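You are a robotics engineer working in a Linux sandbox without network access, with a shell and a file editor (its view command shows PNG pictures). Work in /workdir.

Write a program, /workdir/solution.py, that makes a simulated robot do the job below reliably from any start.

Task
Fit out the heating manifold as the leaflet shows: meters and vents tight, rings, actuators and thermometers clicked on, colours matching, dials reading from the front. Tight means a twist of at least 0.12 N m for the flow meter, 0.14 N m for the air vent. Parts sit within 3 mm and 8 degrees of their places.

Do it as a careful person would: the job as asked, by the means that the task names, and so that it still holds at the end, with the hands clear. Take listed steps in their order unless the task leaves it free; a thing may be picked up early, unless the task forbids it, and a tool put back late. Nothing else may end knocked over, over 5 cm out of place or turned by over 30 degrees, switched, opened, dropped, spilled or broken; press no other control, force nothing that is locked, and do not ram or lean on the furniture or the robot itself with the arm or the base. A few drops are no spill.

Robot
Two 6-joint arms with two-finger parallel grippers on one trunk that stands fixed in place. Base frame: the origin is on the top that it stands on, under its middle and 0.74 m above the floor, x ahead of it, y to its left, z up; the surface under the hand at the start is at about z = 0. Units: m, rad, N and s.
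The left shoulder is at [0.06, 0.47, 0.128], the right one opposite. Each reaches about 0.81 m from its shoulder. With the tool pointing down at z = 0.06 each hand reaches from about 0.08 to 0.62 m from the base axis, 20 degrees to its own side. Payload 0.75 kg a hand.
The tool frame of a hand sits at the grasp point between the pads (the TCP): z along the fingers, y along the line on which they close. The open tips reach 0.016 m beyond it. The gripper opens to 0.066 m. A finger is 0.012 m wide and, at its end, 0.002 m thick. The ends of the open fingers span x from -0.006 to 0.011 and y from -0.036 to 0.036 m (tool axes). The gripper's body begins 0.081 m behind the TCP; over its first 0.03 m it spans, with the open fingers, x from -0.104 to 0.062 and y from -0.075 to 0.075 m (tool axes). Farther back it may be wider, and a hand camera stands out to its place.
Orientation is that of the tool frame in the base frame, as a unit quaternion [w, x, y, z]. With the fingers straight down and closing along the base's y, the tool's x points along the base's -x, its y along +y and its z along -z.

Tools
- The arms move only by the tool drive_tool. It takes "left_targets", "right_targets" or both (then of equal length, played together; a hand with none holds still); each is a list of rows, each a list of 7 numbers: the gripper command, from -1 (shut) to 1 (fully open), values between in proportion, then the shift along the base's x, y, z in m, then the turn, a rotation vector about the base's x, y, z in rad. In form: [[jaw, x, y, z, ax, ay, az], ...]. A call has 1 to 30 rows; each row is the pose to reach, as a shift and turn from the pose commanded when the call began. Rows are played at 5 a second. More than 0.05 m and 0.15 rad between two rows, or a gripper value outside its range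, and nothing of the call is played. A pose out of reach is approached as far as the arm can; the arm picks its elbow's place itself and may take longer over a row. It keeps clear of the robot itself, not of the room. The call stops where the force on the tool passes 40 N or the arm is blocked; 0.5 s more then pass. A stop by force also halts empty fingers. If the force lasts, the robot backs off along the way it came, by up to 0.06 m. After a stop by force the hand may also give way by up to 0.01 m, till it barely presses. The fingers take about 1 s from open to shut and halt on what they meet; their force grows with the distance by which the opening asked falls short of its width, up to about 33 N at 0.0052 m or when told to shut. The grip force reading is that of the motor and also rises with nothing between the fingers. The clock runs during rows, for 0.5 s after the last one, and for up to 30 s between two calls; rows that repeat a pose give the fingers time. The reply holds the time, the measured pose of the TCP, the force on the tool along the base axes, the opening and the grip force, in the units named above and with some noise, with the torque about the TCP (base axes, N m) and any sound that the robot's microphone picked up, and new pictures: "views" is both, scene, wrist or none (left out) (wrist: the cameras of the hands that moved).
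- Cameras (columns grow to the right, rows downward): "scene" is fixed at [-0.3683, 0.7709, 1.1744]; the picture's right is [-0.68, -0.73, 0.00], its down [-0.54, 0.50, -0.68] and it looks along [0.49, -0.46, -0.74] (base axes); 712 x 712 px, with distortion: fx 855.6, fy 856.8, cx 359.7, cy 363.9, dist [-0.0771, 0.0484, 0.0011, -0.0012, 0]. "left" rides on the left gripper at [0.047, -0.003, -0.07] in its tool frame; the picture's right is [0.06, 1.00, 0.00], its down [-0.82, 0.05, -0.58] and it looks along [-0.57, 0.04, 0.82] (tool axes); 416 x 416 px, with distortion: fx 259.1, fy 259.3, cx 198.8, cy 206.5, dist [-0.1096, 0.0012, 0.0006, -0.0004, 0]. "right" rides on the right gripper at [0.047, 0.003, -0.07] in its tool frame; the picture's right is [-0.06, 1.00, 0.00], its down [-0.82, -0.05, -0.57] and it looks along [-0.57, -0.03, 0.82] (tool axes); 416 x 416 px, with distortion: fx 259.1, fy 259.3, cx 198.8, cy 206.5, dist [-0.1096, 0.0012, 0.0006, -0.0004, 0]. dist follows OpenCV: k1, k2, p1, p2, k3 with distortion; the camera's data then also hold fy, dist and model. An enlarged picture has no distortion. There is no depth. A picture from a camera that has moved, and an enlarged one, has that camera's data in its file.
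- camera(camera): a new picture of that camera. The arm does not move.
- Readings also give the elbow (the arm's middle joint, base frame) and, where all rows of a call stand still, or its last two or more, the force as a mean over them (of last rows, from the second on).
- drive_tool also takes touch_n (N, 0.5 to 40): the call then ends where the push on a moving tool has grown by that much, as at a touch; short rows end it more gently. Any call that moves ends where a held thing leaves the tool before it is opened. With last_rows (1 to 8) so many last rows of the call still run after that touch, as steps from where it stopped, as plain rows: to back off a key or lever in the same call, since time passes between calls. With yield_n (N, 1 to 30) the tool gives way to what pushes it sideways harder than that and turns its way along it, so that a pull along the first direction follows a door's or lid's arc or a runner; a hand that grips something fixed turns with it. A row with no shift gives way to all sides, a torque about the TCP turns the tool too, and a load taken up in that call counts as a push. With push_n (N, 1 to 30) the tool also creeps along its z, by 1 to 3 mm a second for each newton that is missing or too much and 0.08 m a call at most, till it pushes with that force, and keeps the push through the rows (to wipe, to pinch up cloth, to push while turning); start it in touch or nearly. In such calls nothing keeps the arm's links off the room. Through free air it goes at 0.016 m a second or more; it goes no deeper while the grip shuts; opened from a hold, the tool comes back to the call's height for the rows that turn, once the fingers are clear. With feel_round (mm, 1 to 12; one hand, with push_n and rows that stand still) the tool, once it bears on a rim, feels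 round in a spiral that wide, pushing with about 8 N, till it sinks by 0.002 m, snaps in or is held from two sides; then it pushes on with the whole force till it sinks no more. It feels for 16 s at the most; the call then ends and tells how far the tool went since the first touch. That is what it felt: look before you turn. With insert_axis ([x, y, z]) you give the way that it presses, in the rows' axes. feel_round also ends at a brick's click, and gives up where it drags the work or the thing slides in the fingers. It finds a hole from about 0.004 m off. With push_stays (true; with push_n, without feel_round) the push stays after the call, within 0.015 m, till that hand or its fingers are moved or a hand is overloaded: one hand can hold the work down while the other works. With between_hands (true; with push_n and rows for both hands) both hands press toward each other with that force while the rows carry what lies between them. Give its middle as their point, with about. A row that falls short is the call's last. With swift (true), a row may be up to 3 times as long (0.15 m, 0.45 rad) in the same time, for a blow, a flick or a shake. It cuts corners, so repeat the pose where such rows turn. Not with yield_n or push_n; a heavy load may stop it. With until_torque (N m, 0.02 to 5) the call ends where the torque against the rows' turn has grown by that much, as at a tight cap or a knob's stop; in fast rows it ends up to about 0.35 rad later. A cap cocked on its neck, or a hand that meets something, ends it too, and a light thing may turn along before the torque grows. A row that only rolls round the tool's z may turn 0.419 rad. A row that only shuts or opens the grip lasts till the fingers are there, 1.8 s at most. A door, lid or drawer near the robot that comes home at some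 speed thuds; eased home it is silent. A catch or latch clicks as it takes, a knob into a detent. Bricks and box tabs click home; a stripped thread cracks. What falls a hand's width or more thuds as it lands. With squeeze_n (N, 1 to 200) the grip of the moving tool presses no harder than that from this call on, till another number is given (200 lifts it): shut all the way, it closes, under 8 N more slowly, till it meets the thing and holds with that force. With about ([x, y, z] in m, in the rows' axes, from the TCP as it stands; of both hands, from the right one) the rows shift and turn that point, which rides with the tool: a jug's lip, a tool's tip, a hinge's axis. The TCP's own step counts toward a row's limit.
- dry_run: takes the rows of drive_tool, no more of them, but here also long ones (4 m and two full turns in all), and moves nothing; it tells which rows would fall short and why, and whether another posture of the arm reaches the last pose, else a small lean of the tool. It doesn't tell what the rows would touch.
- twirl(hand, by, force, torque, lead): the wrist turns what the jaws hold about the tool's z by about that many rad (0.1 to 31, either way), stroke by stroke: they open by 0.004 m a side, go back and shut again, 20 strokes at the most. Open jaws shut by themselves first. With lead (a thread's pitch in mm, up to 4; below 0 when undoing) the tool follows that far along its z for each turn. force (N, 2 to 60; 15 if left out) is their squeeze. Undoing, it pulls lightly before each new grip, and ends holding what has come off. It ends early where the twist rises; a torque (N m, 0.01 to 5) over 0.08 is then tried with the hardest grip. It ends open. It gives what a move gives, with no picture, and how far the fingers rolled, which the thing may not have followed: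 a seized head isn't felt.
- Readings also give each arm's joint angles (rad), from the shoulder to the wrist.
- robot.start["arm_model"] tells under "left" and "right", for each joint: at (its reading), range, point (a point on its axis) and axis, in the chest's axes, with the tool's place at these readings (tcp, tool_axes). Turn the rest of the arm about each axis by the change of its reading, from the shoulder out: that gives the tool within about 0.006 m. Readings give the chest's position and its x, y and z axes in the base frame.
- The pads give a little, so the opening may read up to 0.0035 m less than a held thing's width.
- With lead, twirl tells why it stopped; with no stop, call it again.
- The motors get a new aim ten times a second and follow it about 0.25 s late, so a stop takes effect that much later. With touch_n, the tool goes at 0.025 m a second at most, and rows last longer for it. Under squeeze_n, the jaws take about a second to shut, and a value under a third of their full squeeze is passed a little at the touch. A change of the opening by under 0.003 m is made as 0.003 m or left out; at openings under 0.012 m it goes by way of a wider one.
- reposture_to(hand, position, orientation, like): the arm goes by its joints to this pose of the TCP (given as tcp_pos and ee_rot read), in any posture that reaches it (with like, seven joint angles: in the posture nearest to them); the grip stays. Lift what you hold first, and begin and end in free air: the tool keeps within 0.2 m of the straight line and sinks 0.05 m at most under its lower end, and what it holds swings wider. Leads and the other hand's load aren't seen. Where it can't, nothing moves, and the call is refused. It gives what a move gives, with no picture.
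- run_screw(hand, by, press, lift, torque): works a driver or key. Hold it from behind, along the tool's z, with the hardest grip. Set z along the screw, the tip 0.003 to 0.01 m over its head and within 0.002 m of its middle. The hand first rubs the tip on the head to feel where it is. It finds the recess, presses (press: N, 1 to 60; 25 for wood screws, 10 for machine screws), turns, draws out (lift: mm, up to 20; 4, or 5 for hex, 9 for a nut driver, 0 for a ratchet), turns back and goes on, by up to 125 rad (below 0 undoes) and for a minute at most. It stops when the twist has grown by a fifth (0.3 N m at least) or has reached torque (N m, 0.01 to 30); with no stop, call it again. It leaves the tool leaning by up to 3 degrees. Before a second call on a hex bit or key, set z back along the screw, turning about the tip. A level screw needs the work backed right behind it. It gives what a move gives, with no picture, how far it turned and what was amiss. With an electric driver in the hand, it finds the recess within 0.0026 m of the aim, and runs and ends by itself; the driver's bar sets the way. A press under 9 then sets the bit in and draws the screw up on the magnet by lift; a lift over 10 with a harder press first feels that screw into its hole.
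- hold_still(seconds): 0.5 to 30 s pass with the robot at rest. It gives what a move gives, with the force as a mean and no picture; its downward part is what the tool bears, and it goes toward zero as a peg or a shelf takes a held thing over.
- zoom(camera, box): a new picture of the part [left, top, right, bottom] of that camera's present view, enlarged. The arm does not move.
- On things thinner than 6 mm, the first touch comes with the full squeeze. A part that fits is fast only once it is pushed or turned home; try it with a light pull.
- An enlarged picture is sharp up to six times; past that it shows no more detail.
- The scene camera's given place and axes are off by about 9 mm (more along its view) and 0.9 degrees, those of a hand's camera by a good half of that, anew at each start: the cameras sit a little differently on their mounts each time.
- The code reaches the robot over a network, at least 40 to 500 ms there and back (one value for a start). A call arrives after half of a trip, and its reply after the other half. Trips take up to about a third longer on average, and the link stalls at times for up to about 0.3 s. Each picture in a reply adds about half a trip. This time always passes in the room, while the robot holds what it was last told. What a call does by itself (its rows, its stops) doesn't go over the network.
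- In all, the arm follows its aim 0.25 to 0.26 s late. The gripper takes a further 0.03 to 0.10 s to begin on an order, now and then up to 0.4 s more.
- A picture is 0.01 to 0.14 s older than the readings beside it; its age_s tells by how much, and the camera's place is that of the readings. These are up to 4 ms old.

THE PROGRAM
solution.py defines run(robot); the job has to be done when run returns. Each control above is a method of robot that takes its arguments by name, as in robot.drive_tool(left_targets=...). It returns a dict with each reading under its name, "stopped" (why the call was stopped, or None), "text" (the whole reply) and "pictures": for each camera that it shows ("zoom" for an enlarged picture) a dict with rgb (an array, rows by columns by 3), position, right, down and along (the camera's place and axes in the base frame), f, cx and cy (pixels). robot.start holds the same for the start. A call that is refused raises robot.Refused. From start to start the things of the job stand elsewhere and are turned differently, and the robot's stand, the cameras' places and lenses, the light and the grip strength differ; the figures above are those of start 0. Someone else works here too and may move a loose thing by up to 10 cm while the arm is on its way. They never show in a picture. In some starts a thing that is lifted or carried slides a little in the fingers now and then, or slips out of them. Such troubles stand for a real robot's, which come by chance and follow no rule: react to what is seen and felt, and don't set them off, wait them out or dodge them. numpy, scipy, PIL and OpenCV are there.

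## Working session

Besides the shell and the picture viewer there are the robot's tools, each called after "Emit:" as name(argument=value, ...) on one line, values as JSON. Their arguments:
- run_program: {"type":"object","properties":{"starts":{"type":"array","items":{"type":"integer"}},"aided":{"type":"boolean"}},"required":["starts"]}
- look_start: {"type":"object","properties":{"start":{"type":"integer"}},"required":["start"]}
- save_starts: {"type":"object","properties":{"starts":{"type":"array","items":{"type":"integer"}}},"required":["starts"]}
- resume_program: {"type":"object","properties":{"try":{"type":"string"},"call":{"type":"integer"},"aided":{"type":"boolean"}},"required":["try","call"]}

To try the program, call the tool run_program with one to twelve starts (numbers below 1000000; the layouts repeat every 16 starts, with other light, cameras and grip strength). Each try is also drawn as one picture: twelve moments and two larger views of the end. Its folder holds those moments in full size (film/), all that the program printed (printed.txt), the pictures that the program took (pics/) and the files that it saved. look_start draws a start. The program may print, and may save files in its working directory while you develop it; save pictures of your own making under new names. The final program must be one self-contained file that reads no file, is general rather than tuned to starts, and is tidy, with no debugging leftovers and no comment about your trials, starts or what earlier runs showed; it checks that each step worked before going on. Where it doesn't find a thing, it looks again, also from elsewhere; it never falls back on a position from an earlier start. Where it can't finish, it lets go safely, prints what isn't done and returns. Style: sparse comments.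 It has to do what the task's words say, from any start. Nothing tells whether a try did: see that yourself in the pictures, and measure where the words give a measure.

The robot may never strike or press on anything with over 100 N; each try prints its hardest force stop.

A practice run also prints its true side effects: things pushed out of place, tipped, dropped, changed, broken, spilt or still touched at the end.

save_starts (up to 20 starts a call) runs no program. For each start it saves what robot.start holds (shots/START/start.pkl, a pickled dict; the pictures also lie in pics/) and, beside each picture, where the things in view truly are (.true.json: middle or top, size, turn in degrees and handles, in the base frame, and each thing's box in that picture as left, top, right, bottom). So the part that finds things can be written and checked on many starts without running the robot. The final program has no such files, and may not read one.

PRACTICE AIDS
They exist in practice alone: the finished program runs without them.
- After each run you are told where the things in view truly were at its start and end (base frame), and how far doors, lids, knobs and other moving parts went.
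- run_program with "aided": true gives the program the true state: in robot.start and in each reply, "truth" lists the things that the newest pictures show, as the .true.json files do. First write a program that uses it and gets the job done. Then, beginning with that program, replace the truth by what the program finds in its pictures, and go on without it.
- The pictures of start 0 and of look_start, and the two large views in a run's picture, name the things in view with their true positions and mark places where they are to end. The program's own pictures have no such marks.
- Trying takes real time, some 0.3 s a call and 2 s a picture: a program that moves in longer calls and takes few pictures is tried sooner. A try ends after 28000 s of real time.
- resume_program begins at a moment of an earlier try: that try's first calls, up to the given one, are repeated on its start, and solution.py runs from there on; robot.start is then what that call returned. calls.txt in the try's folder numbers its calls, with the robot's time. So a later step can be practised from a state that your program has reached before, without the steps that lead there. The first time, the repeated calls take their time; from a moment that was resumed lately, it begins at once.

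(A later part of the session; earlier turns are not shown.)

View /workdir/v/ends.png

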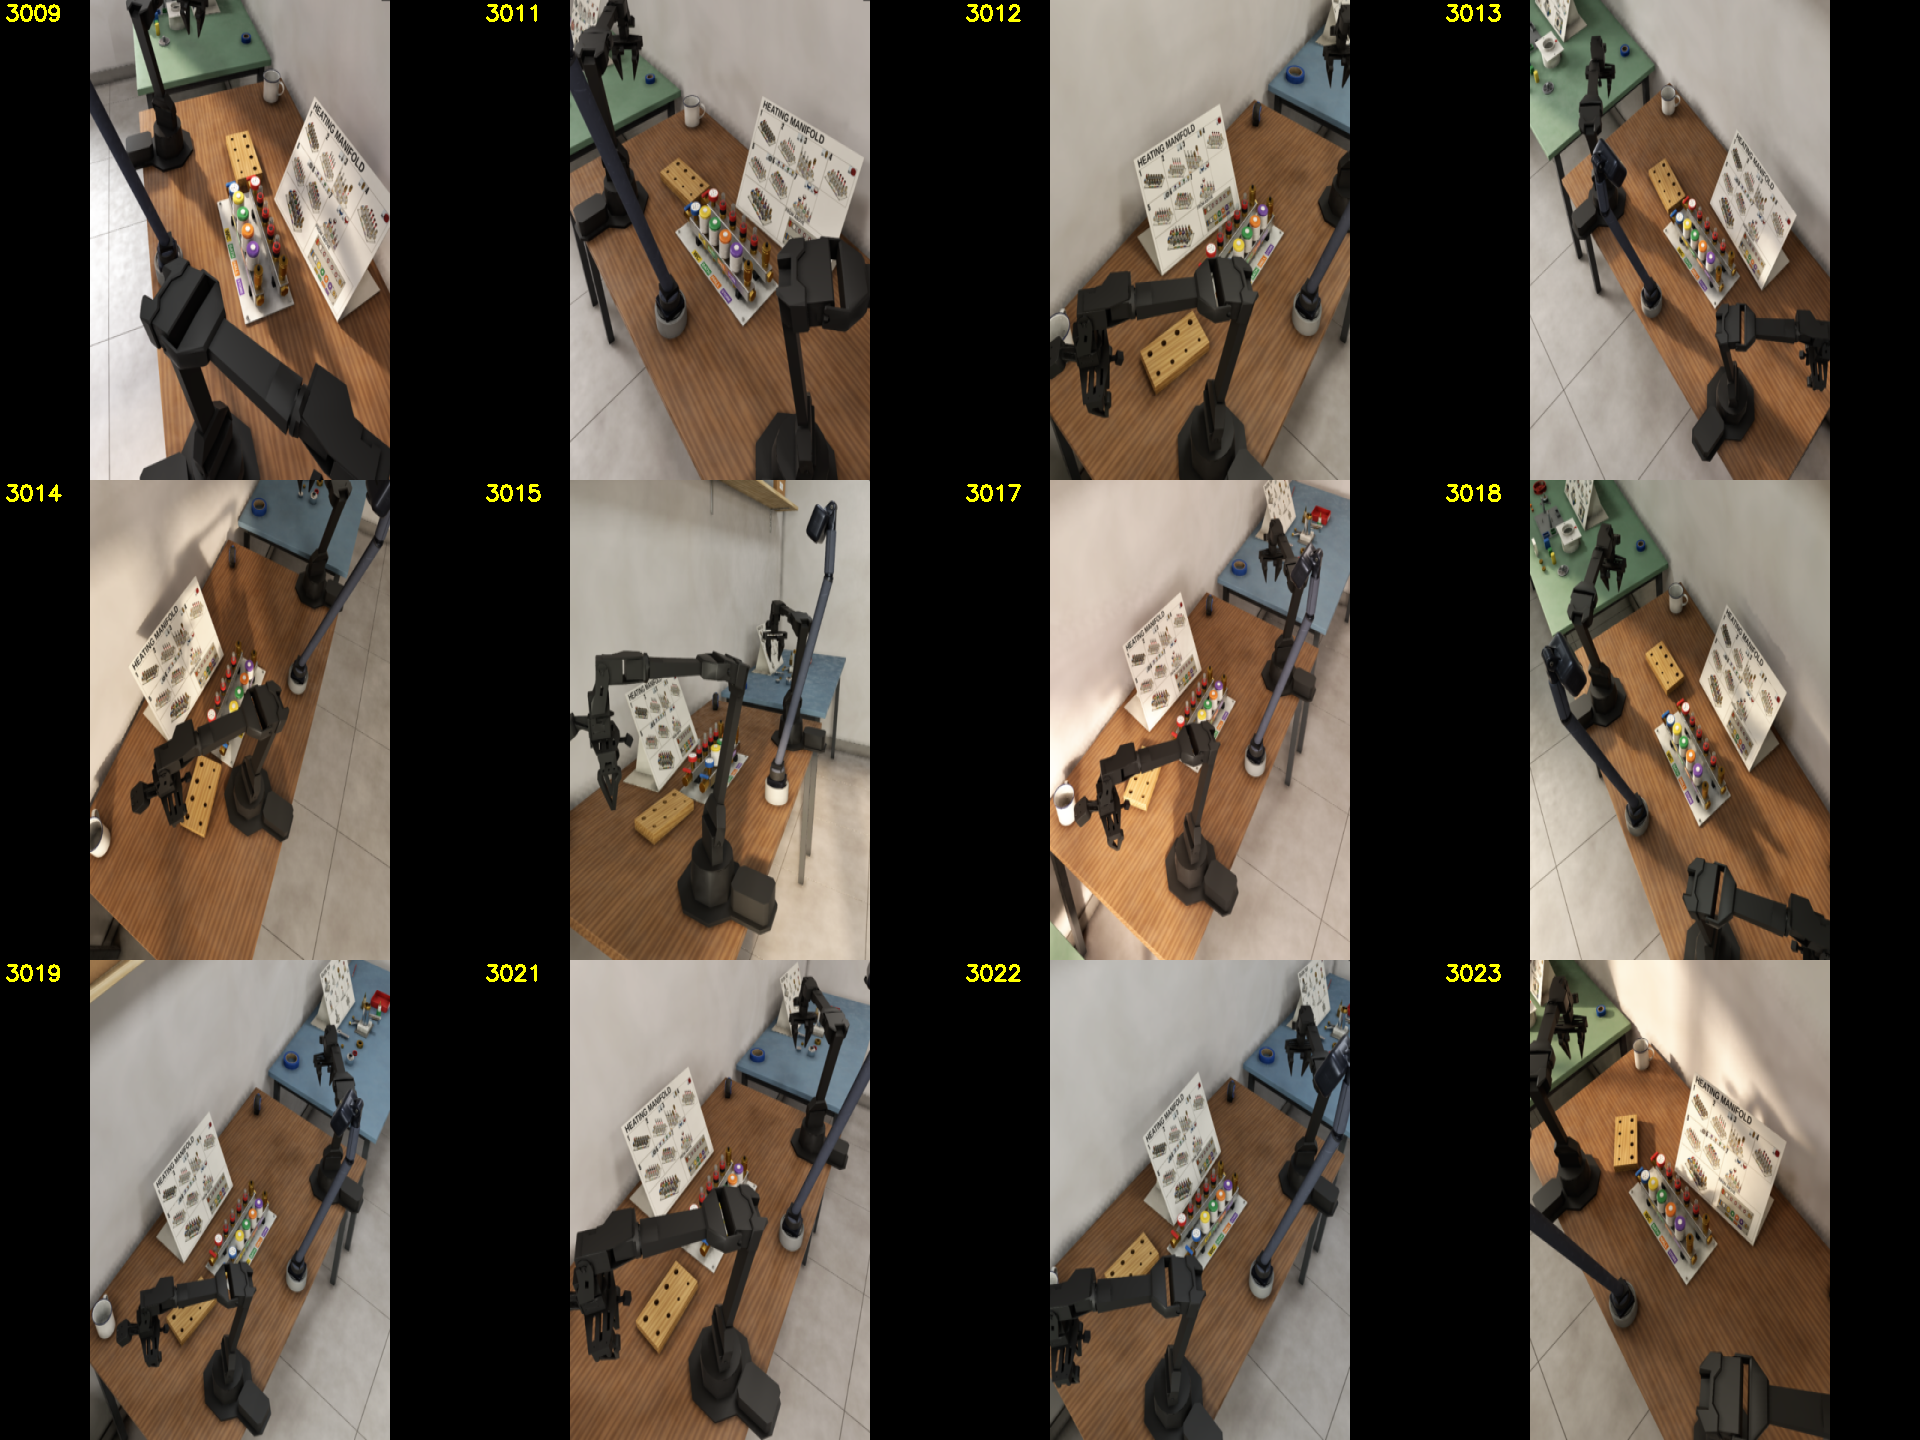

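View /workdir/v/a.png

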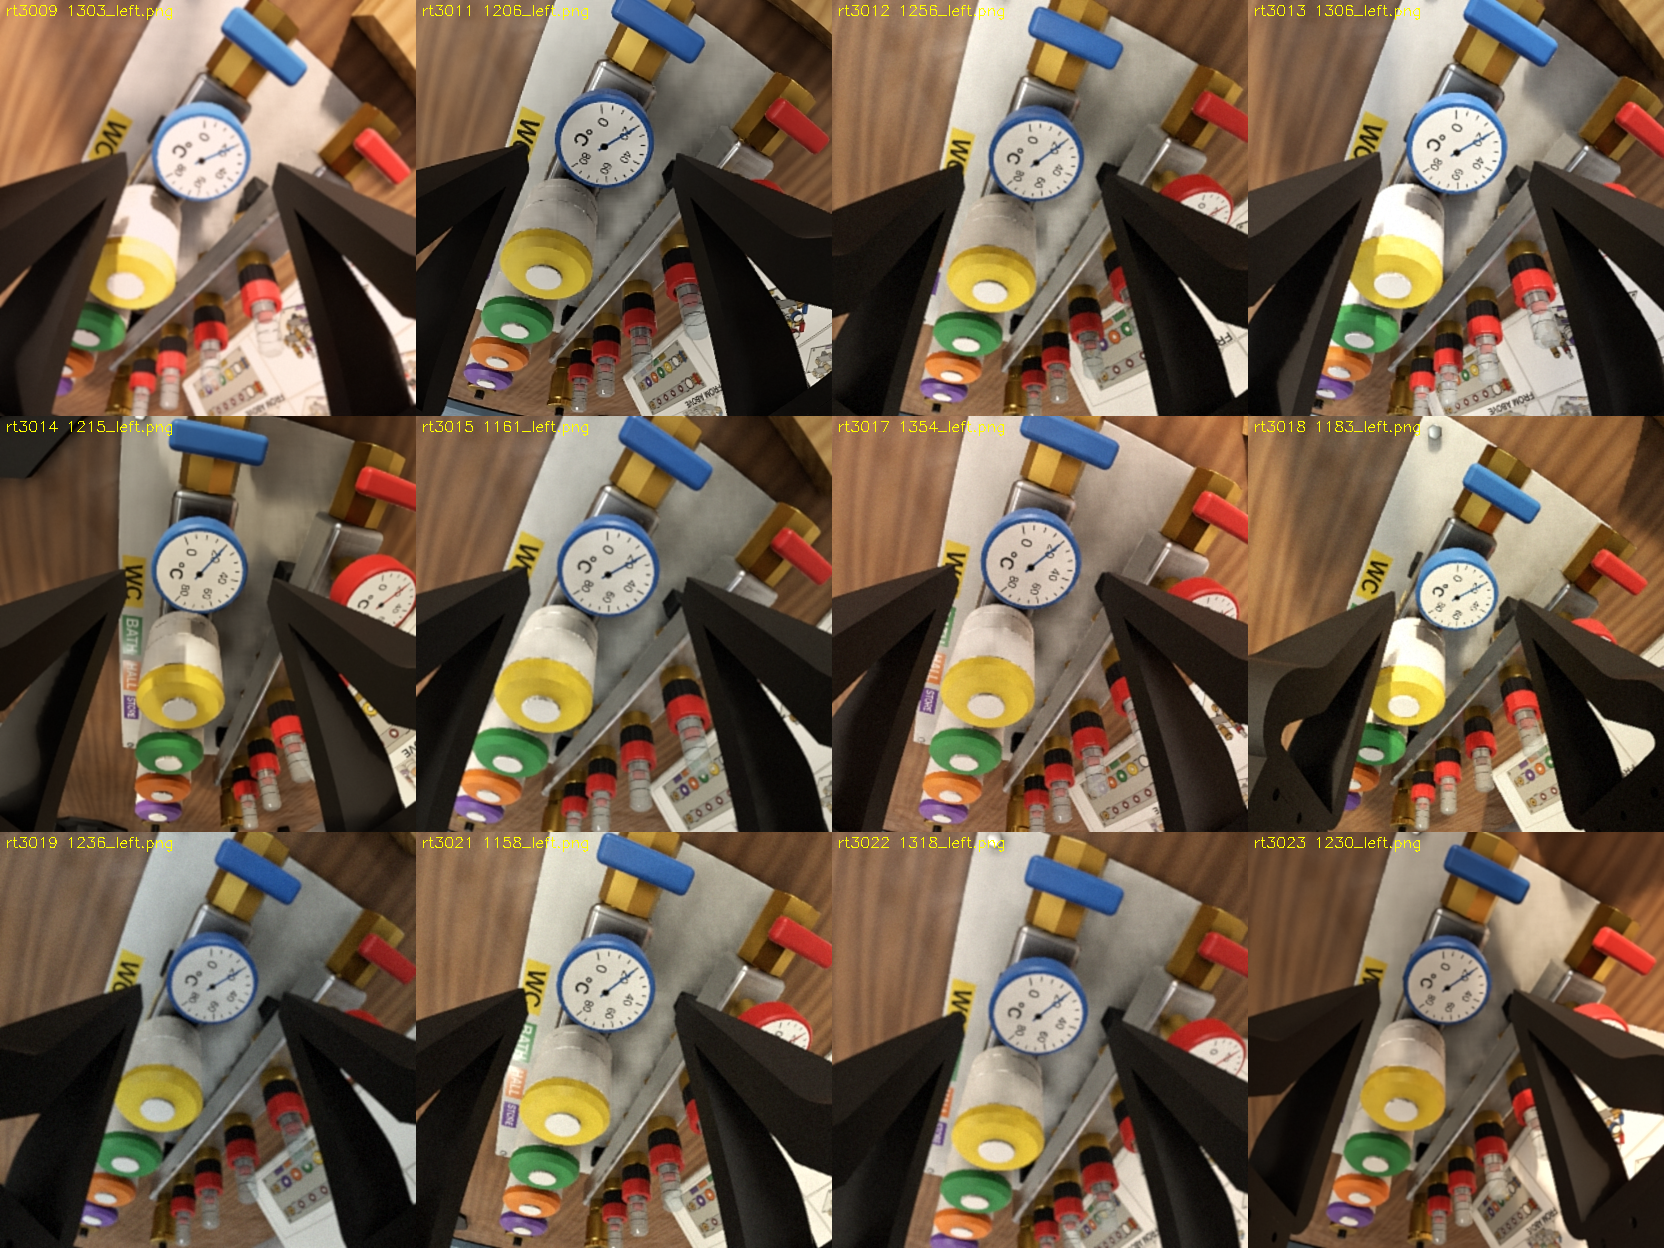

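```bash
cd /workdir; sed -n 585,615p runs/049_start3009/calls.txt | tr '\n' ';'; echo; ls runs/049_start3009/pics | grep png | sort -n | awk -F_ '$1>600 && $1<660' | tr '\n' ' '; python - <<'E'
import glob,cv2,numpy as np
fs=sorted(glob.glob('/workdir/runs/049_start3009/pics/*.png'),key=lambda f:int(f.split('/')[-1].split('_')[0]))
fs=[f for f in fs if 605<int(f.split('/')[-1].split('_')[0])<660][:16]
ims=[]
for f in fs:
    im=cv2.resize(cv2.imread(f),(330,330)); cv2.putText(im,f.split('/')[-1],(5,15),0,0.5,(0,255,255),1); ims.append(im)
while len(ims)%4: ims.append(np.zeros_like(ims[0]))
cv2.imwrite('/workdir/v/a.png',np.vstack([np.hstack(ims[i:i+4]) for i in range(0,len(ims),4)]))
E
```

```text
585 834.2 s dry_run;586 839.7 s drive_tool;587 846.6 s drive_tool;588 846.9 s camera;589 847.8 s dry_run;590 849.3 s drive_tool;591 850.5 s drive_tool;592 851.7 s drive_tool;593 853.0 s drive_tool;594 854.6 s drive_tool;595 857.1 s drive_tool;596 858.8 s drive_tool;597 860.4 s drive_tool;598 861.4 s reposture_to;599 864.7 s drive_tool;600 865.0 s camera;601 865.4 s camera;602 867.0 s dry_run;603 872.2 s drive_tool;604 874.4 s drive_tool;605 877.6 s drive_tool;606 877.9 s camera;607 879.9 s drive_tool;608 881.3 s drive_tool;609 882.4 s drive_tool;610 883.6 s drive_tool;611 885.2 s drive_tool;612 885.9 s dry_run;613 890.6 s drive_tool;614 890.9 s camera;615 893.1 s drive_tool;
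613_left.png 614_left.png 617_left.png 624_left.png 631_left.png 632_left.png 633_left.png 637_right.png 650_right.png 651_right.png 656_left.png 
```

View /workdir/v/a.png

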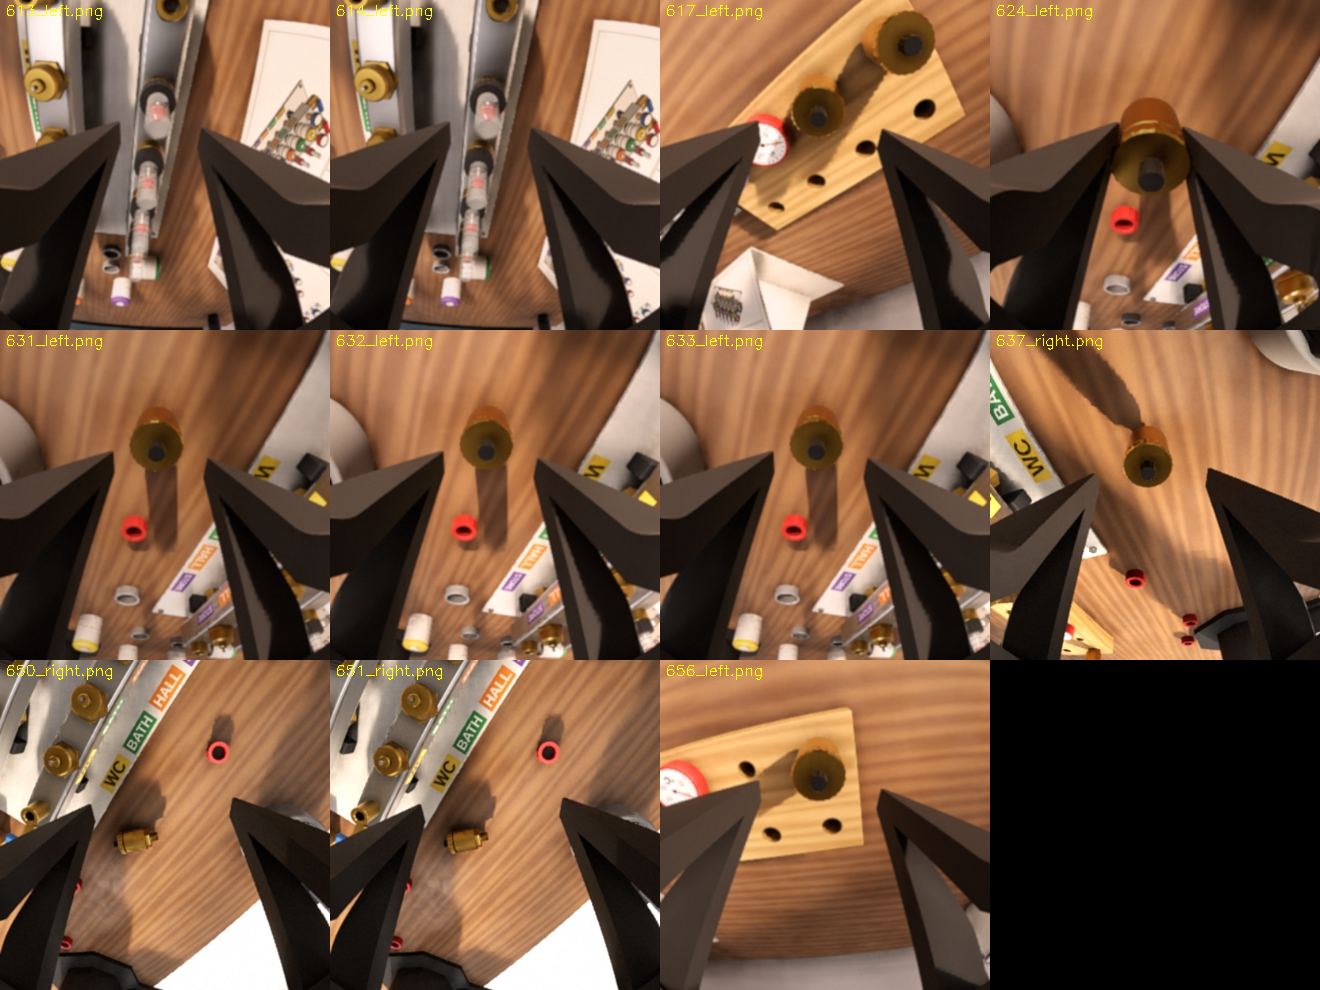

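```bash
cd /workdir; dev/lg 048_start1320 125 260 | cut -c1-200 | tail -22; for r in runs/048_*; do echo $r snaps $(grep -c "HEARD snap" $r/log.txt) cracks $(grep -c -i "crack" $r/log.txt); done; cmp solution.py runs/049_start3009/solution.py && echo same
```

```text
[184 390s]    shut 23.5
[185 392s]    bear 3 miss [-0.   0.1  0.9] F [-5.2 -8.   4.7] 
[199 406s]    bear 0 miss [ 0.  0. -0.] F [-3.3 -5.   0.3] 
[200 407s]    twists 9 9 6 11 12 11 9 12 11 12 10 10 16 z 94.3
[203 410s]    site True 62.5 204/0.87 
[206 415s]    shut 23.4
[207 416s]    bear 3 miss [0. 0. 1.] F [-4.9 -6.6  2.2] 
[221 430s]    bear 0 miss [-0.  0.  0.] F [-0.7  0.8 -0.6] 
[222 431s]    twists 11 10 12 13 10 14 13 12 9 12 10 7 12 z 92.8
[225 434s]    site True 61.1 206/0.93 
[230 441s]    shut 23.4
[231 443s]    bear 3 miss [-0.  -0.   0.9] F [ 4.7  6.  10.5] 
[248 459s]    bear 0 miss [0.  0.  0.1] F [-6.6 -8.4 -1.3] 
[249 460s]    twists 9 8 16 (13) (9) (12) (11) (8) (7) (9) (20) (25) (28) (32) (30) (43) z 95.2
[251 463s]    site True 60.0 159/0.99 
[251 463s] done flow meter for purple
[251 463s] ===== flow meter for orange real 532
[251 463s] -- fetch
[251 463s] choose flow meter@[348.4 415.5  17.9] tilt 0 L [349.6 417.6  48.4] yaw 60 tilt 0 q [ 0.07 -0.02  2.25  0.03  0.93  1.1 ] cost 0.7
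[255 472s]    dial 0.0
[258 478s]    shut 23.5
[259 480s] -- deliver
runs/048_start1297 snaps 10 cracks 0
runs/048_start1312 snaps 10 cracks 0
runs/048_start1313 snaps 10 cracks 0
runs/048_start1314 snaps 10 cracks 0
runs/048_start1316 snaps 10 cracks 0
runs/048_start1319 snaps 10 cracks 0
runs/048_start1320 snaps 10 cracks 0
runs/048_start1322 snaps 10 cracks 0
runs/048_start1323 snaps 10 cracks 0
runs/048_start1324 snaps 10 cracks 0
runs/048_start1325 snaps 10 cracks 0
runs/048_start1326 snaps 10 cracks 0
same
```

Emit:
run_program(starts=[4000,4002,4008,4012,4019,4021,4022,4025,4026,4029,4030,4031], aided=false)

```text
start 4000: the program ran to its end; ended at 1453 s after 1137 calls; force stops 0; side effects: none; picture: runs/050_start4000/film.png
truly, at the start (base frame, m): lock collar middle [0.21, 0.491, 0.006], turned 7.0 degrees; lock collar middle [0.506, 0.5, 0.006], turned 38.0 degrees; lock collar middle [0.073, 0.188, 0.006], turned 140.0 degrees; lock collar middle [0.163, 0.338, 0.006], turned -123.0 degrees; flow meter middle [0.337, 0.561, 0.05], turned -77.0 degrees; valve adapter ring middle [0.129, -0.108, 0.006], turned -89.0 degrees; yellow actuator middle [0.168, -0.322, 0.021], turned -29.0 degrees; flow meter middle [0.349, 0.509, 0.05], turned -77.0 degrees; valve adapter ring middle [0.177, -0.246, 0.006], turned -111.0 degrees; green actuator middle [0.405, -0.174, 0.026], turned -85.0 degrees; flow meter middle [0.36, 0.457, 0.05], turned -77.0 degrees; valve adapter ring middle [0.328, -0.179, 0.006], turned -124.0 degrees; orange actuator middle [0.446, -0.318, 0.026], turned -118.0 degrees; flow meter middle [0.372, 0.406, 0.05], turned -77.0 degrees; valve adapter ring middle [0.25, -0.255, 0.006], turned -63.0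 degrees; purple actuator middle [0.47, -0.181, 0.026], turned -75.0 degrees
truly, at the end (base frame, m): lock collar middle [0.354, 0.093, 0.09], turned -113.0 degrees; lock collar middle [0.354, 0.148, 0.09], turned -51.0 degrees; lock collar middle [0.355, -0.017, 0.09], turned -86.0 degrees; lock collar middle [0.355, 0.038, 0.09], turned 162.0 degrees; flow meter middle [0.355, 0.148, 0.092], turned 178.0 degrees; yellow actuator middle [0.27, 0.148, 0.092], turned -27.0 degrees; flow meter middle [0.355, 0.093, 0.092], turned 94.0 degrees; green actuator middle [0.27, 0.092, 0.092], turned -69.0 degrees; flow meter middle [0.355, 0.038, 0.092], turned -168.0 degrees; orange actuator middle [0.27, 0.038, 0.092], turned -73.0 degrees; flow meter middle [0.355, -0.017, 0.092], turned 43.0 degrees; purple actuator middle [0.27, -0.018, 0.092], turned -44.0 degrees; air vent middle [0.27, -0.073, 0.089], turned -30.0 degrees; red thermometer middle [0.355, 0.205, 0.078], turned -90.0 degrees; air vent middle [0.355, -0.073, 0.089], turned 51.0 degrees; blue thermometer middle [0.27, 0.205, 0.078], turned -91.0 degrees
Trying again after: the hand did not get to the adapter ring

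start 4002: the program ran to its end; ended at 1858 s after 1179 calls; force stops 0; side effects: none; picture: runs/050_start4002/film.png
truly, at the start (base frame, m): lock collar middle [0.263, 0.373, 0.006], turned 156.0 degrees; lock collar middle [0.259, 0.269, 0.006], turned -166.0 degrees; lock collar middle [0.197, 0.245, 0.006], turned -73.0 degrees; lock collar middle [0.189, 0.533, 0.006], turned 108.0 degrees; flow meter middle [0.414, 0.468, 0.05], turned -91.0 degrees; valve adapter ring middle [0.178, -0.217, 0.006], turned -99.0 degrees; yellow actuator middle [0.13, -0.297, 0.026], turned -125.0 degrees; flow meter middle [0.414, 0.415, 0.05], turned -91.0 degrees; valve adapter ring middle [0.276, -0.345, 0.006], turned -88.0 degrees; green actuator middle [0.376, -0.218, 0.021], turned 11.0 degrees; flow meter middle [0.413, 0.362, 0.05], turned -91.0 degrees; valve adapter ring middle [0.269, -0.21, 0.006], turned -80.0 degrees; orange actuator middle [0.372, -0.404, 0.021], turned 59.0 degrees; flow meter middle [0.412, 0.309, 0.05], turned -91.0 degrees; valve adapter ring middle [0.305, -0.275, 0.006], turned -110.0 degrees; purple actuator middle [0.393, -0.29, 0.026], turned -105.0 degrees
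truly, at the end (base frame, m): lock collar middle [0.355, 0.043, 0.09], turned 65.0 degrees; lock collar middle [0.355, -0.012, 0.09], turned 150.0 degrees; lock collar middle [0.354, -0.068, 0.09], turned -88.0 degrees; lock collar middle [0.355, 0.098, 0.09], turned -14.0 degrees; flow meter middle [0.355, 0.098, 0.092], turned -179.0 degrees; yellow actuator middle [0.27, 0.097, 0.092], turned 116.0 degrees; flow meter middle [0.355, 0.043, 0.092], turned 89.0 degrees; green actuator middle [0.27, 0.043, 0.092], turned -45.0 degrees; flow meter middle [0.355, -0.012, 0.092], turned 89.0 degrees; orange actuator middle [0.27, -0.013, 0.092], turned 61.0 degrees; flow meter middle [0.355, -0.068, 0.092], turned 59.0 degrees; purple actuator middle [0.27, -0.067, 0.092], turned -76.0 degrees; red thermometer middle [0.355, 0.155, 0.078], turned -90.0 degrees; air vent middle [0.355, -0.123, 0.089], turned -164.0 degrees; blue thermometer middle [0.27, 0.155, 0.078], turned -90.0 degrees; fittings holder middle [0.381, 0.389, 0.014], turned -91.0 degrees
Trying again after: the yellow actuator is not where it was seen

start 4008: the program ran to its end; ended at 1546 s after 1154 calls; force stops 0; side effects: none; picture: runs/050_start4008/film.png
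truly, at the start (base frame, m): lock collar middle [0.339, 0.302, 0.006], turned 61.0 degrees; lock collar middle [0.181, 0.197, 0.006], turned 52.0 degrees; lock collar middle [0.439, 0.423, 0.006], turned 6.0 degrees; lock collar middle [0.129, 0.012, 0.006], turned -141.0 degrees; flow meter middle [0.364, 0.548, 0.05], turned -99.0 degrees; valve adapter ring middle [0.189, -0.168, 0.006], turned 174.0 degrees; yellow actuator middle [0.139, -0.326, 0.026], turned -108.0 degrees; flow meter middle [0.356, 0.495, 0.05], turned -99.0 degrees; valve adapter ring middle [0.128, -0.131, 0.006], turned -60.0 degrees; green actuator middle [0.367, -0.16, 0.026], turned -99.0 degrees; flow meter middle [0.347, 0.443, 0.05], turned -99.0 degrees; valve adapter ring middle [0.292, -0.157, 0.006], turned -105.0 degrees; orange actuator middle [0.307, -0.318, 0.026], turned -101.0 degrees; flow meter middle [0.339, 0.39, 0.05], turned -99.0 degrees; valve adapter ring middle [0.24, -0.258, 0.006], turned -106.0 degrees; purple actuator middle [0.383, -0.275, 0.021], turned 177.0 degrees
truly, at the end (base frame, m): lock collar middle [0.355, 0.092, 0.09], turned 45.0 degrees; lock collar middle [0.354, 0.038, 0.09], turned 23.0 degrees; lock collar middle [0.355, 0.148, 0.09], turned 170.0 degrees; lock collar middle [0.355, -0.018, 0.09], turned -35.0 degrees; flow meter middle [0.355, 0.148, 0.092], turned 161.0 degrees; yellow actuator middle [0.27, 0.147, 0.092], turned -49.0 degrees; flow meter middle [0.355, 0.092, 0.092], turned -160.0 degrees; green actuator middle [0.27, 0.092, 0.092], turned -84.0 degrees; flow meter middle [0.355, 0.038, 0.092], turned 65.0 degrees; orange actuator middle [0.27, 0.037, 0.092], turned -71.0 degrees; flow meter middle [0.355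, -0.018, 0.092], turned 21.0 degrees; purple actuator middle [0.27, -0.017, 0.092], turned 75.0 degrees; air vent middle [0.27, -0.073, 0.089], turned -60.0 degrees; red thermometer middle [0.355, 0.205, 0.078], turned -91.0 degrees; air vent middle [0.355, -0.073, 0.089], turned -171.0 degrees; blue thermometer middle [0.27, 0.205, 0.078], turned -91.0 degrees

start 4012: the program ran to its end; ended at 1560 s after 1231 calls; force stops 0; side effects: none; picture: runs/050_start4012/film.png
truly, at the start (base frame, m): lock collar middle [0.429, 0.313, 0.006], turned 157.0 degrees; lock collar middle [0.436, 0.501, 0.006], turned 114.0 degrees; lock collar middle [0.187, 0.393, 0.006], turned -11.0 degrees; lock collar middle [0.166, 0.275, 0.006], turned 2.0 degrees; flow meter middle [0.32, 0.404, 0.05], turned -83.0 degrees; valve adapter ring middle [0.247, -0.252, 0.006], turned -82.0 degrees; yellow actuator middle [0.229, -0.455, 0.026], turned -115.0 degrees; flow meter middle [0.327, 0.352, 0.05], turned -83.0 degrees; valve adapter ring middle [0.181, -0.357, 0.006], turned 108.0 degrees; green actuator middle [0.404, -0.251, 0.026], turned -76.0 degrees; flow meter middle [0.333, 0.299, 0.05], turned -83.0 degrees; valve adapter ring middle [0.36, -0.32, 0.006], turned -117.0 degrees; orange actuator middle [0.447, -0.329, 0.021], turned -60.0 degrees; flow meter middle [0.339, 0.247, 0.05], turned -83.0 degrees; valve adapter ring middle [0.26, -0.312, 0.006], turned -98.0 degrees; purple actuator middle [0.307, -0.404, 0.026], turned -105.0 degrees
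truly, at the end (base frame, m): lock collar middle [0.355, -0.063, 0.09], turned 172.0 degrees; lock collar middle [0.355, 0.048, 0.09], turned 23.0 degrees; lock collar middle [0.355, -0.008, 0.09], turned -162.0 degrees; lock collar middle [0.356, -0.118, 0.09], turned 167.0 degrees; flow meter middle [0.355, 0.048, 0.092], turned -171.0 degrees; yellow actuator middle [0.27, 0.048, 0.092], turned -160.0 degrees; flow meter middle [0.355, -0.008, 0.092], turned -155.0 degrees; green actuator middle [0.27, -0.007, 0.092], turned -87.0 degrees; flow meter middle [0.355, -0.063, 0.092], turned 111.0 degrees; orange actuator middle [0.27, -0.062, 0.092], turned 63.0 degrees; flow meter middle [0.355, -0.118, 0.092], turned -99.0 degrees; purple actuator middle [0.27, -0.118, 0.092], turned -61.0 degrees; air vent middle [0.27, -0.173, 0.089], turned -156.0 degrees; red thermometer middle [0.355, 0.105, 0.078], turned -90.0 degrees; air vent middle [0.355, -0.173, 0.089], turned -107.0 degrees; blue thermometer middle [0.27, 0.105, 0.078], turned -90.0 degrees

start 4019: the program ran to its end; ended at 1593 s after 1099 calls; force stops 0; side effects: none; picture: runs/050_start4019/film.png
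truly, at the start (base frame, m): lock collar middle [0.449, 0.44, 0.006], turned 16.0 degrees; lock collar middle [0.188, 0.312, 0.006], turned -124.0 degrees; lock collar middle [0.364, 0.141, 0.006], turned 166.0 degrees; lock collar middle [0.23, 0.525, 0.006], turned 46.0 degrees; flow meter middle [0.335, 0.449, 0.05], turned -85.0 degrees; valve adapter ring middle [0.082, -0.102, 0.006], turned -140.0 degrees; yellow actuator middle [0.076, -0.321, 0.026], turned -108.0 degrees; flow meter middle [0.34, 0.396, 0.05], turned -85.0 degrees; green actuator middle [0.353, -0.227, 0.026], turned -126.0 degrees; flow meter middle [0.345, 0.344, 0.05], turned -85.0 degrees; orange actuator middle [0.177, -0.36, 0.026], turned -96.0 degrees; flow meter middle [0.35, 0.291, 0.05], turned -85.0 degrees; valve adapter ring middle [0.155, -0.19, 0.006], turned -119.0 degrees; purple actuator middle [0.372, -0.301, 0.026], turned -75.0 degrees; air vent middle [0.276, 0.443, 0.047], turned -85.0 degrees; red thermometer middle [0.286, 0.338, 0.024], turned -85.0 degrees
truly, at the end (base frame, m): lock collar middle [0.305, -0.012, 0.09], turned -119.0 degrees; lock collar middle [0.305, -0.068, 0.09], turned -122.0 degrees; lock collar middle [0.305, 0.098, 0.09], turned -149.0 degrees; lock collar middle [0.305, 0.043, 0.09], turned -89.0 degrees; flow meter middle [0.305, 0.098, 0.092], turned 173.0 degrees; yellow actuator middle [0.22, 0.097, 0.092], turned 88.0 degrees; flow meter middle [0.305, 0.043, 0.092], turned -126.0 degrees; green actuator middle [0.22, 0.042, 0.092], turned -112.0 degrees; flow meter middle [0.305, -0.012, 0.092], turned -144.0 degrees; orange actuator middle [0.22, -0.013, 0.092], turned -81.0 degrees; flow meter middle [0.305, -0.068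, 0.092], turned 36.0 degrees; purple actuator middle [0.22, -0.068, 0.092], turned -42.0 degrees; air vent middle [0.22, -0.123, 0.089], turned -8.0 degrees; red thermometer middle [0.305, 0.155, 0.078], turned -90.0 degrees; air vent middle [0.305, -0.123, 0.089], turned 5.0 degrees; blue thermometer middle [0.22, 0.155, 0.078], turned -91.0 degrees

start 4021: the program ran to its end; ended at 1759 s after 1355 calls; force stops 0; side effects: none; picture: runs/050_start4021/film.png
truly, at the start (base frame, m): lock collar middle [0.237, 0.46, 0.006], turned -151.0 degrees; lock collar middle [0.195, 0.359, 0.006], turned -134.0 degrees; lock collar middle [0.144, 0.296, 0.006], turned -20.0 degrees; lock collar middle [0.464, 0.139, 0.006], turned 61.0 degrees; flow meter middle [0.392, 0.378, 0.05], turned -99.0 degrees; valve adapter ring middle [0.134, -0.265, 0.006], turned -74.0 degrees; yellow actuator middle [0.226, -0.41, 0.021], turned -179.0 degrees; flow meter middle [0.384, 0.325, 0.05], turned -99.0 degrees; valve adapter ring middle [0.154, -0.333, 0.006], turned -91.0 degrees; green actuator middle [0.389, -0.255, 0.026], turned -84.0 degrees; flow meter middle [0.376, 0.273, 0.05], turned -99.0 degrees; valve adapter ring middle [0.245, -0.273, 0.006], turned -136.0 degrees; orange actuator middle [0.419, -0.411, 0.026], turned -81.0 degrees; flow meter middle [0.369, 0.22, 0.05], turned -99.0 degrees; valve adapter ring middle [0.272, -0.344, 0.006], turned -101.0 degrees; purple actuator middle [0.319, -0.407, 0.026], turned -68.0 degrees
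truly, at the end (base frame, m): lock collar middle [0.355, 0.047, 0.09], turned 119.0 degrees; lock collar middle [0.355, -0.008, 0.09], turned 45.0 degrees; lock collar middle [0.355, -0.062, 0.09], turned 41.0 degrees; lock collar middle [0.355, -0.118, 0.09], turned -169.0 degrees; flow meter middle [0.355, 0.047, 0.092], turned 172.0 degrees; yellow actuator middle [0.27, 0.048, 0.092], turned -136.0 degrees; flow meter middle [0.355, -0.008, 0.092], turned -123.0 degrees; green actuator middle [0.27, -0.007, 0.092], turned -99.0 degrees; flow meter middle [0.355, -0.062, 0.092], turned 118.0 degrees; orange actuator middle [0.27, -0.063, 0.092], turned 8.0 degrees; flow meter middle [0.355, -0.118, 0.092], turned -99.0 degrees; purple actuator middle [0.27, -0.118, 0.092], turned -23.0 degrees; air vent middle [0.27, -0.173, 0.089], turned 174.0 degrees; red thermometer middle [0.355, 0.105, 0.078], turned -90.0 degrees; air vent middle [0.355, -0.173, 0.089], turned -121.0 degrees; blue thermometer middle [0.27, 0.105, 0.078], turned -91.0 degrees
Trying again after: the lock collar is not where it was seen

start 4022: the program ran to its end; ended at 1919 s after 1196 calls; force stops 0; side effects: none; picture: runs/050_start4022/film.png
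truly, at the start (base frame, m): lock collar middle [0.413, 0.526, 0.006], turned 43.0 degrees; lock collar middle [0.431, 0.633, 0.006], turned 39.0 degrees; lock collar middle [0.12, 0.589, 0.006], turned -148.0 degrees; lock collar middle [0.164, 0.779, 0.006], turned 89.0 degrees; flow meter middle [0.268, 0.643, 0.05], turned -81.0 degrees; valve adapter ring middle [0.118, 0.016, 0.006], turned -108.0 degrees; yellow actuator middle [0.092, -0.162, 0.026], turned -122.0 degrees; flow meter middle [0.276, 0.59, 0.05], turned -81.0 degrees; valve adapter ring middle [0.171, -0.133, 0.006], turned 26.0 degrees; green actuator middle [0.441, -0.009, 0.026], turned -118.0 degrees; flow meter middle [0.283, 0.538, 0.05], turned -81.0 degrees; valve adapter ring middle [0.195, -0.029, 0.006], turned -93.0 degrees; orange actuator middle [0.199, -0.213, 0.021], turned 81.0 degrees; flow meter middle [0.291, 0.485, 0.05], turned -81.0 degrees; valve adapter ring middle [0.246, -0.085, 0.006], turned -76.0 degrees; purple actuator middle [0.402, -0.107, 0.026], turned -94.0 degrees
truly, at the end (base frame, m): lock collar middle [0.305, 0.132, 0.09], turned 58.0 degrees; lock collar middle [0.305, 0.243, 0.09], turned -95.0 degrees; lock collar middle [0.305, 0.187, 0.09], turned 48.0 degrees; lock collar middle [0.304, 0.297, 0.09], turned -75.0 degrees; flow meter middle [0.305, 0.297, 0.092], turned 145.0 degrees; yellow actuator middle [0.22, 0.298, 0.092], turned -106.0 degrees; flow meter middle [0.305, 0.243, 0.092], turned 115.0 degrees; green actuator middle [0.22, 0.242, 0.092], turned -14.0 degrees; flow meter middle [0.305, 0.187, 0.092], turned 83.0 degrees; orange actuator middle [0.22, 0.187, 0.092], turned 16.0 degrees; flow meter middle [0.305, 0.132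, 0.092], turned 25.0 degrees; purple actuator middle [0.22, 0.133, 0.092], turned 10.0 degrees; air vent middle [0.22, 0.077, 0.089], turned -95.0 degrees; red thermometer middle [0.305, 0.355, 0.078], turned -91.0 degrees; air vent middle [0.305, 0.077, 0.089], turned -96.0 degrees; blue thermometer middle [0.22, 0.355, 0.078], turned -92.0 degrees
Trying again after: the adapter ring is not where it was seen

start 4025: the program ran to its end; ended at 1597 s after 1259 calls; force stops 0; side effects: none; picture: runs/050_start4025/film.png
truly, at the start (base frame, m): lock collar middle [0.027, 0.254, 0.006], turned -130.0 degrees; lock collar middle [0.275, 0.22, 0.006], turned 87.0 degrees; lock collar middle [0.162, 0.147, 0.006], turned 173.0 degrees; lock collar middle [0.202, 0.463, 0.006], turned 153.0 degrees; flow meter middle [0.42, 0.414, 0.05], turned -76.0 degrees; valve adapter ring middle [0.172, -0.259, 0.006], turned -89.0 degrees; yellow actuator middle [0.139, -0.323, 0.026], turned -66.0 degrees; flow meter middle [0.434, 0.363, 0.05], turned -76.0 degrees; valve adapter ring middle [0.236, -0.29, 0.006], turned -116.0 degrees; green actuator middle [0.366, -0.276, 0.026], turned -76.0 degrees; flow meter middle [0.447, 0.311, 0.05], turned -76.0 degrees; valve adapter ring middle [0.303, -0.254, 0.006], turned -92.0 degrees; orange actuator middle [0.299, -0.47, 0.021], turned 61.0 degrees; flow meter middle [0.46, 0.26, 0.05], turned -76.0 degrees; valve adapter ring middle [0.308, -0.349, 0.006], turned -110.0 degrees; purple actuator middle [0.392, -0.394, 0.026], turned -121.0 degrees
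truly, at the end (base frame, m): lock collar middle [0.355, -0.008, 0.09], turned -131.0 degrees; lock collar middle [0.355, -0.062, 0.09], turned 103.0 degrees; lock collar middle [0.356, -0.117, 0.09], turned -171.0 degrees; lock collar middle [0.355, 0.047, 0.09], turned 96.0 degrees; flow meter middle [0.355, 0.047, 0.092], turned -159.0 degrees; yellow actuator middle [0.27, 0.047, 0.092], turned -156.0 degrees; flow meter middle [0.355, -0.008, 0.092], turned -121.0 degrees; green actuator middle [0.27, -0.008, 0.092], turned -31.0 degrees; flow meter middle [0.355, -0.062, 0.092], turned 74.0 degrees; orange actuator middle [0.27, -0.063, 0.092], turned 45.0 degrees; flow meter middle [0.355, -0.117, 0.092], turned -120.0 degrees; purple actuator middle [0.27, -0.118, 0.092], turned -75.0 degrees; air vent middle [0.27, -0.173, 0.089], turned -150.0 degrees; red thermometer middle [0.355, 0.105, 0.078], turned -90.0 degrees; air vent middle [0.355, -0.173, 0.089], turned -121.0 degrees; blue thermometer middle [0.27, 0.105, 0.078], turned -91.0 degrees
Trying again after: the lock collar is not where it was seen

start 4026: the program ran to its end; ended at 1968 s after 1148 calls; force stops 0; side effects: none; picture: runs/050_start4026/film.png
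truly, at the start (base frame, m): lock collar middle [0.132, 0.29, 0.006], turned 100.0 degrees; lock collar middle [0.151, 0.08, 0.006], turned 166.0 degrees; lock collar middle [0.239, 0.393, 0.006], turned 17.0 degrees; lock collar middle [0.428, 0.161, 0.006], turned -99.0 degrees; flow meter middle [0.417, 0.499, 0.05], turned -87.0 degrees; valve adapter ring middle [0.143, -0.109, 0.006], turned -58.0 degrees; yellow actuator middle [0.262, -0.39, 0.026], turned -94.0 degrees; flow meter middle [0.42, 0.446, 0.05], turned -87.0 degrees; valve adapter ring middle [0.168, -0.301, 0.006], turned -51.0 degrees; green actuator middle [0.447, -0.21, 0.026], turned -61.0 degrees; flow meter middle [0.423, 0.393, 0.05], turned -87.0 degrees; valve adapter ring middle [0.307, -0.205, 0.006], turned -89.0 degrees; orange actuator middle [0.419, -0.402, 0.026], turned -86.0 degrees; flow meter middle [0.425, 0.34, 0.05], turned -87.0 degrees; valve adapter ring middle [0.298, -0.281, 0.006], turned 94.0 degrees; purple actuator middle [0.426, -0.318, 0.026], turned -89.0 degrees
truly, at the end (base frame, m): lock collar middle [0.355, 0.043, 0.09], turned 55.0 degrees; lock collar middle [0.355, -0.067, 0.09], turned 179.0 degrees; lock collar middle [0.355, 0.098, 0.09], turned -59.0 degrees; lock collar middle [0.355, -0.013, 0.09], turned 122.0 degrees; flow meter middle [0.355, 0.098, 0.092], turned 171.0 degrees; yellow actuator middle [0.27, 0.097, 0.092], turned -47.0 degrees; flow meter middle [0.355, 0.043, 0.092], turned -144.0 degrees; green actuator middle [0.27, 0.043, 0.092], turned -37.0 degrees; flow meter middle [0.355, -0.013, 0.092], turned -161.0 degrees; orange actuator middle [0.27, -0.012, 0.092], turned -41.0 degrees; flow meter middle [0.355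, -0.067, 0.092], turned 49.0 degrees; purple actuator middle [0.27, -0.068, 0.092], turned -59.0 degrees; air vent middle [0.27, -0.123, 0.089], turned 175.0 degrees; red thermometer middle [0.355, 0.155, 0.078], turned -91.0 degrees; air vent middle [0.355, -0.123, 0.089], turned -173.0 degrees; blue thermometer middle [0.27, 0.155, 0.078], turned -90.0 degrees

start 4029: the program ran to its end; ended at 1592 s after 1140 calls; force stops 0; side effects: none; picture: runs/050_start4029/film.png
truly, at the start (base frame, m): lock collar middle [0.44, 0.226, 0.006], turned 83.0 degrees; lock collar middle [0.468, 0.572, 0.006], turned 81.0 degrees; lock collar middle [0.388, 0.631, 0.006], turned -78.0 degrees; lock collar middle [0.431, 0.483, 0.006], turned -88.0 degrees; flow meter middle [0.34, 0.523, 0.05], turned -94.0 degrees; valve adapter ring middle [0.197, -0.185, 0.006], turned -94.0 degrees; yellow actuator middle [0.179, -0.318, 0.026], turned -89.0 degrees; flow meter middle [0.337, 0.47, 0.05], turned -94.0 degrees; valve adapter ring middle [0.223, -0.258, 0.006], turned -96.0 degrees; green actuator middle [0.431, -0.171, 0.026], turned -117.0 degrees; flow meter middle [0.333, 0.417, 0.05], turned -94.0 degrees; valve adapter ring middle [0.288, -0.188, 0.006], turned -109.0 degrees; orange actuator middle [0.271, -0.36, 0.026], turned -115.0 degrees; flow meter middle [0.33, 0.364, 0.05], turned -94.0 degrees; valve adapter ring middle [0.313, -0.26, 0.006], turned -109.0 degrees; purple actuator middle [0.464, -0.245, 0.026], turned -54.0 degrees
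truly, at the end (base frame, m): lock collar middle [0.355, -0.018, 0.09], turned 83.0 degrees; lock collar middle [0.355, 0.092, 0.09], turned -54.0 degrees; lock collar middle [0.354, 0.148, 0.09], turned 163.0 degrees; lock collar middle [0.355, 0.038, 0.09], turned 137.0 degrees; flow meter middle [0.355, 0.148, 0.092], turned 162.0 degrees; yellow actuator middle [0.27, 0.148, 0.092], turned -29.0 degrees; flow meter middle [0.355, 0.092, 0.092], turned 85.0 degrees; green actuator middle [0.27, 0.092, 0.092], turned -107.0 degrees; flow meter middle [0.355, 0.038, 0.092], turned -149.0 degrees; orange actuator middle [0.27, 0.037, 0.092], turned -86.0 degrees; flow meter middle [0.355, -0.018, 0.092], turned -4.0 degrees; purple actuator middle [0.27, -0.018, 0.092], turned 20.0 degrees; air vent middle [0.27, -0.073, 0.089], turned -49.0 degrees; red thermometer middle [0.355, 0.205, 0.078], turned -91.0 degrees; air vent middle [0.355, -0.073, 0.089], turned 179.0 degrees; blue thermometer middle [0.27, 0.205, 0.078], turned -91.0 degrees
Trying again after: the adapter ring is not where it was seen

start 4030: the program ran to its end; ended at 1856 s after 1239 calls; force stops 0; side effects: none; picture: runs/050_start4030/film.png
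truly, at the start (base frame, m): lock collar middle [0.25, 0.434, 0.006], turned 3.0 degrees; lock collar middle [0.136, 0.193, 0.006], turned -180.0 degrees; lock collar middle [0.463, 0.15, 0.006], turned 161.0 degrees; lock collar middle [0.103, 0.343, 0.006], turned -121.0 degrees; flow meter middle [0.489, 0.399, 0.05], turned -95.0 degrees; valve adapter ring middle [0.14, -0.255, 0.006], turned -117.0 degrees; yellow actuator middle [0.161, -0.344, 0.021], turned 145.0 degrees; flow meter middle [0.484, 0.347, 0.05], turned -95.0 degrees; valve adapter ring middle [0.238, -0.328, 0.006], turned -124.0 degrees; green actuator middle [0.382, -0.264, 0.026], turned -76.0 degrees; flow meter middle [0.48, 0.294, 0.05], turned -95.0 degrees; valve adapter ring middle [0.316, -0.288, 0.006], turned -80.0 degrees; orange actuator middle [0.354, -0.466, 0.021], turned -175.0 degrees; flow meter middle [0.475, 0.241, 0.05], turned -95.0 degrees; valve adapter ring middle [0.241, -0.256, 0.006], turned -74.0 degrees; purple actuator middle [0.422, -0.376, 0.026], turned -112.0 degrees
truly, at the end (base frame, m): lock collar middle [0.354, 0.048, 0.09], turned -87.0 degrees; lock collar middle [0.355, -0.118, 0.09], turned -165.0 degrees; lock collar middle [0.355, -0.008, 0.09], turned -81.0 degrees; lock collar middle [0.355, -0.062, 0.09], turned 59.0 degrees; flow meter middle [0.355, 0.048, 0.092], turned 175.0 degrees; yellow actuator middle [0.27, 0.048, 0.092], turned -117.0 degrees; flow meter middle [0.355, -0.008, 0.092], turned -155.0 degrees; green actuator middle [0.27, -0.008, 0.092], turned -61.0 degrees; flow meter middle [0.355, -0.062, 0.092], turned 98.0 degrees; orange actuator middle [0.27, -0.063, 0.092], turned 15.0 degrees; flow meter middle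 [0.355, -0.118, 0.092], turned -80.0 degrees; purple actuator middle [0.27, -0.118, 0.092], turned -22.0 degrees; air vent middle [0.27, -0.173, 0.089], turned 177.0 degrees; red thermometer middle [0.355, 0.105, 0.078], turned -90.0 degrees; air vent middle [0.355, -0.173, 0.089], turned -124.0 degrees; blue thermometer middle [0.27, 0.105, 0.078], turned -90.0 degrees

start 4031: the program ran to its end; ended at 5356 s after 2840 calls; force stops 0; side effects: none; picture: runs/050_start4031/film.png
truly, at the start (base frame, m): lock collar middle [0.425, 0.602, 0.006], turned 156.0 degrees; lock collar middle [0.488, 0.385, 0.006], turned 40.0 degrees; lock collar middle [0.333, 0.613, 0.006], turned 149.0 degrees; lock collar middle [0.162, 0.155, 0.006], turned -97.0 degrees; flow meter middle [0.389, 0.481, 0.05], turned -126.0 degrees; valve adapter ring middle [0.153, -0.108, 0.006], turned -124.0 degrees; yellow actuator middle [0.127, -0.317, 0.026], turned -86.0 degrees; flow meter middle [0.358, 0.438, 0.05], turned -126.0 degrees; valve adapter ring middle [0.188, -0.221, 0.006], turned -125.0 degrees; green actuator middle [0.368, -0.159, 0.026], turned -94.0 degrees; flow meter middle [0.327, 0.396, 0.05], turned -126.0 degrees; valve adapter ring middle [0.297, -0.168, 0.006], turned -127.0 degrees; orange actuator middle [0.447, -0.329, 0.026], turned -66.0 degrees; flow meter middle [0.296, 0.353, 0.05], turned -126.0 degrees; valve adapter ring middle [0.286, -0.289, 0.006], turned -57.0 degrees; purple actuator middle [0.371, -0.27, 0.026], turned -95.0 degrees
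truly, at the end (base frame, m): lock collar middle [0.355, 0.092, 0.09], turned 20.0 degrees; lock collar middle [0.354, 0.037, 0.09], turned -69.0 degrees; lock collar middle [0.355, 0.147, 0.09], turned 29.0 degrees; lock collar middle [0.355, -0.018, 0.093], turned -160.0 degrees; flow meter middle [0.355, 0.147, 0.092], turned 132.0 degrees; yellow actuator middle [0.27, 0.148, 0.092], turned -41.0 degrees; flow meter middle [0.355, 0.092, 0.092], turned 99.0 degrees; green actuator middle [0.27, 0.093, 0.092], turned -79.0 degrees; flow meter middle [0.355, 0.037, 0.092], turned 85.0 degrees; orange actuator middle [0.27, 0.037, 0.092], turned -21.0 degrees; flow meter middle [0.355, -0.018, 0.095], turned -134.0 degrees; purple actuator middle [0.27, -0.018, 0.092], turned -64.0 degrees; air vent middle [0.27, -0.073, 0.089], turned -66.0 degrees; red thermometer middle [0.355, 0.205, 0.078], turned -90.0 degrees; air vent middle [0.355, -0.073, 0.089], turned -44.0 degrees; blue thermometer middle [0.27, 0.205, 0.078], turned -90.0 degrees
Trying again after: the lock collar for purple stands too high
Trying again after: the lock collar is not where it was seen
Trying again after: the lock collar stuck on its way
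Trying again after: the lock collar stuck on its way
Trying again after: the lock collar stuck on its way
Trying again after: the lock collar stuck on its way
Trying again after: the lock collar stuck on its way
Trying again after: the lock collar stuck on its way
Trying again after: the lock collar stuck on its way
Trying again after: the lock collar stuck on its way
Trying again after: the lock collar stuck on its way
Trying again after: the lock collar stuck on its way
Trying again after: no lock collar can be taken
Trying again after: no lock collar can be taken
Trying again after: no lock collar can be taken
Trying again after: no lock collar can be taken
Trying again after: no lock collar can be taken
Trying again after: no lock collar can be taken
Trying again after: no lock collar can be taken
Trying again after: no lock collar can be taken
Trying again after: no lock collar can be taken
Trying again after: no lock collar can be taken
Trying again after: no lock collar can be taken
Trying again after: no lock collar can be taken
Not done: lock collar for purple
```

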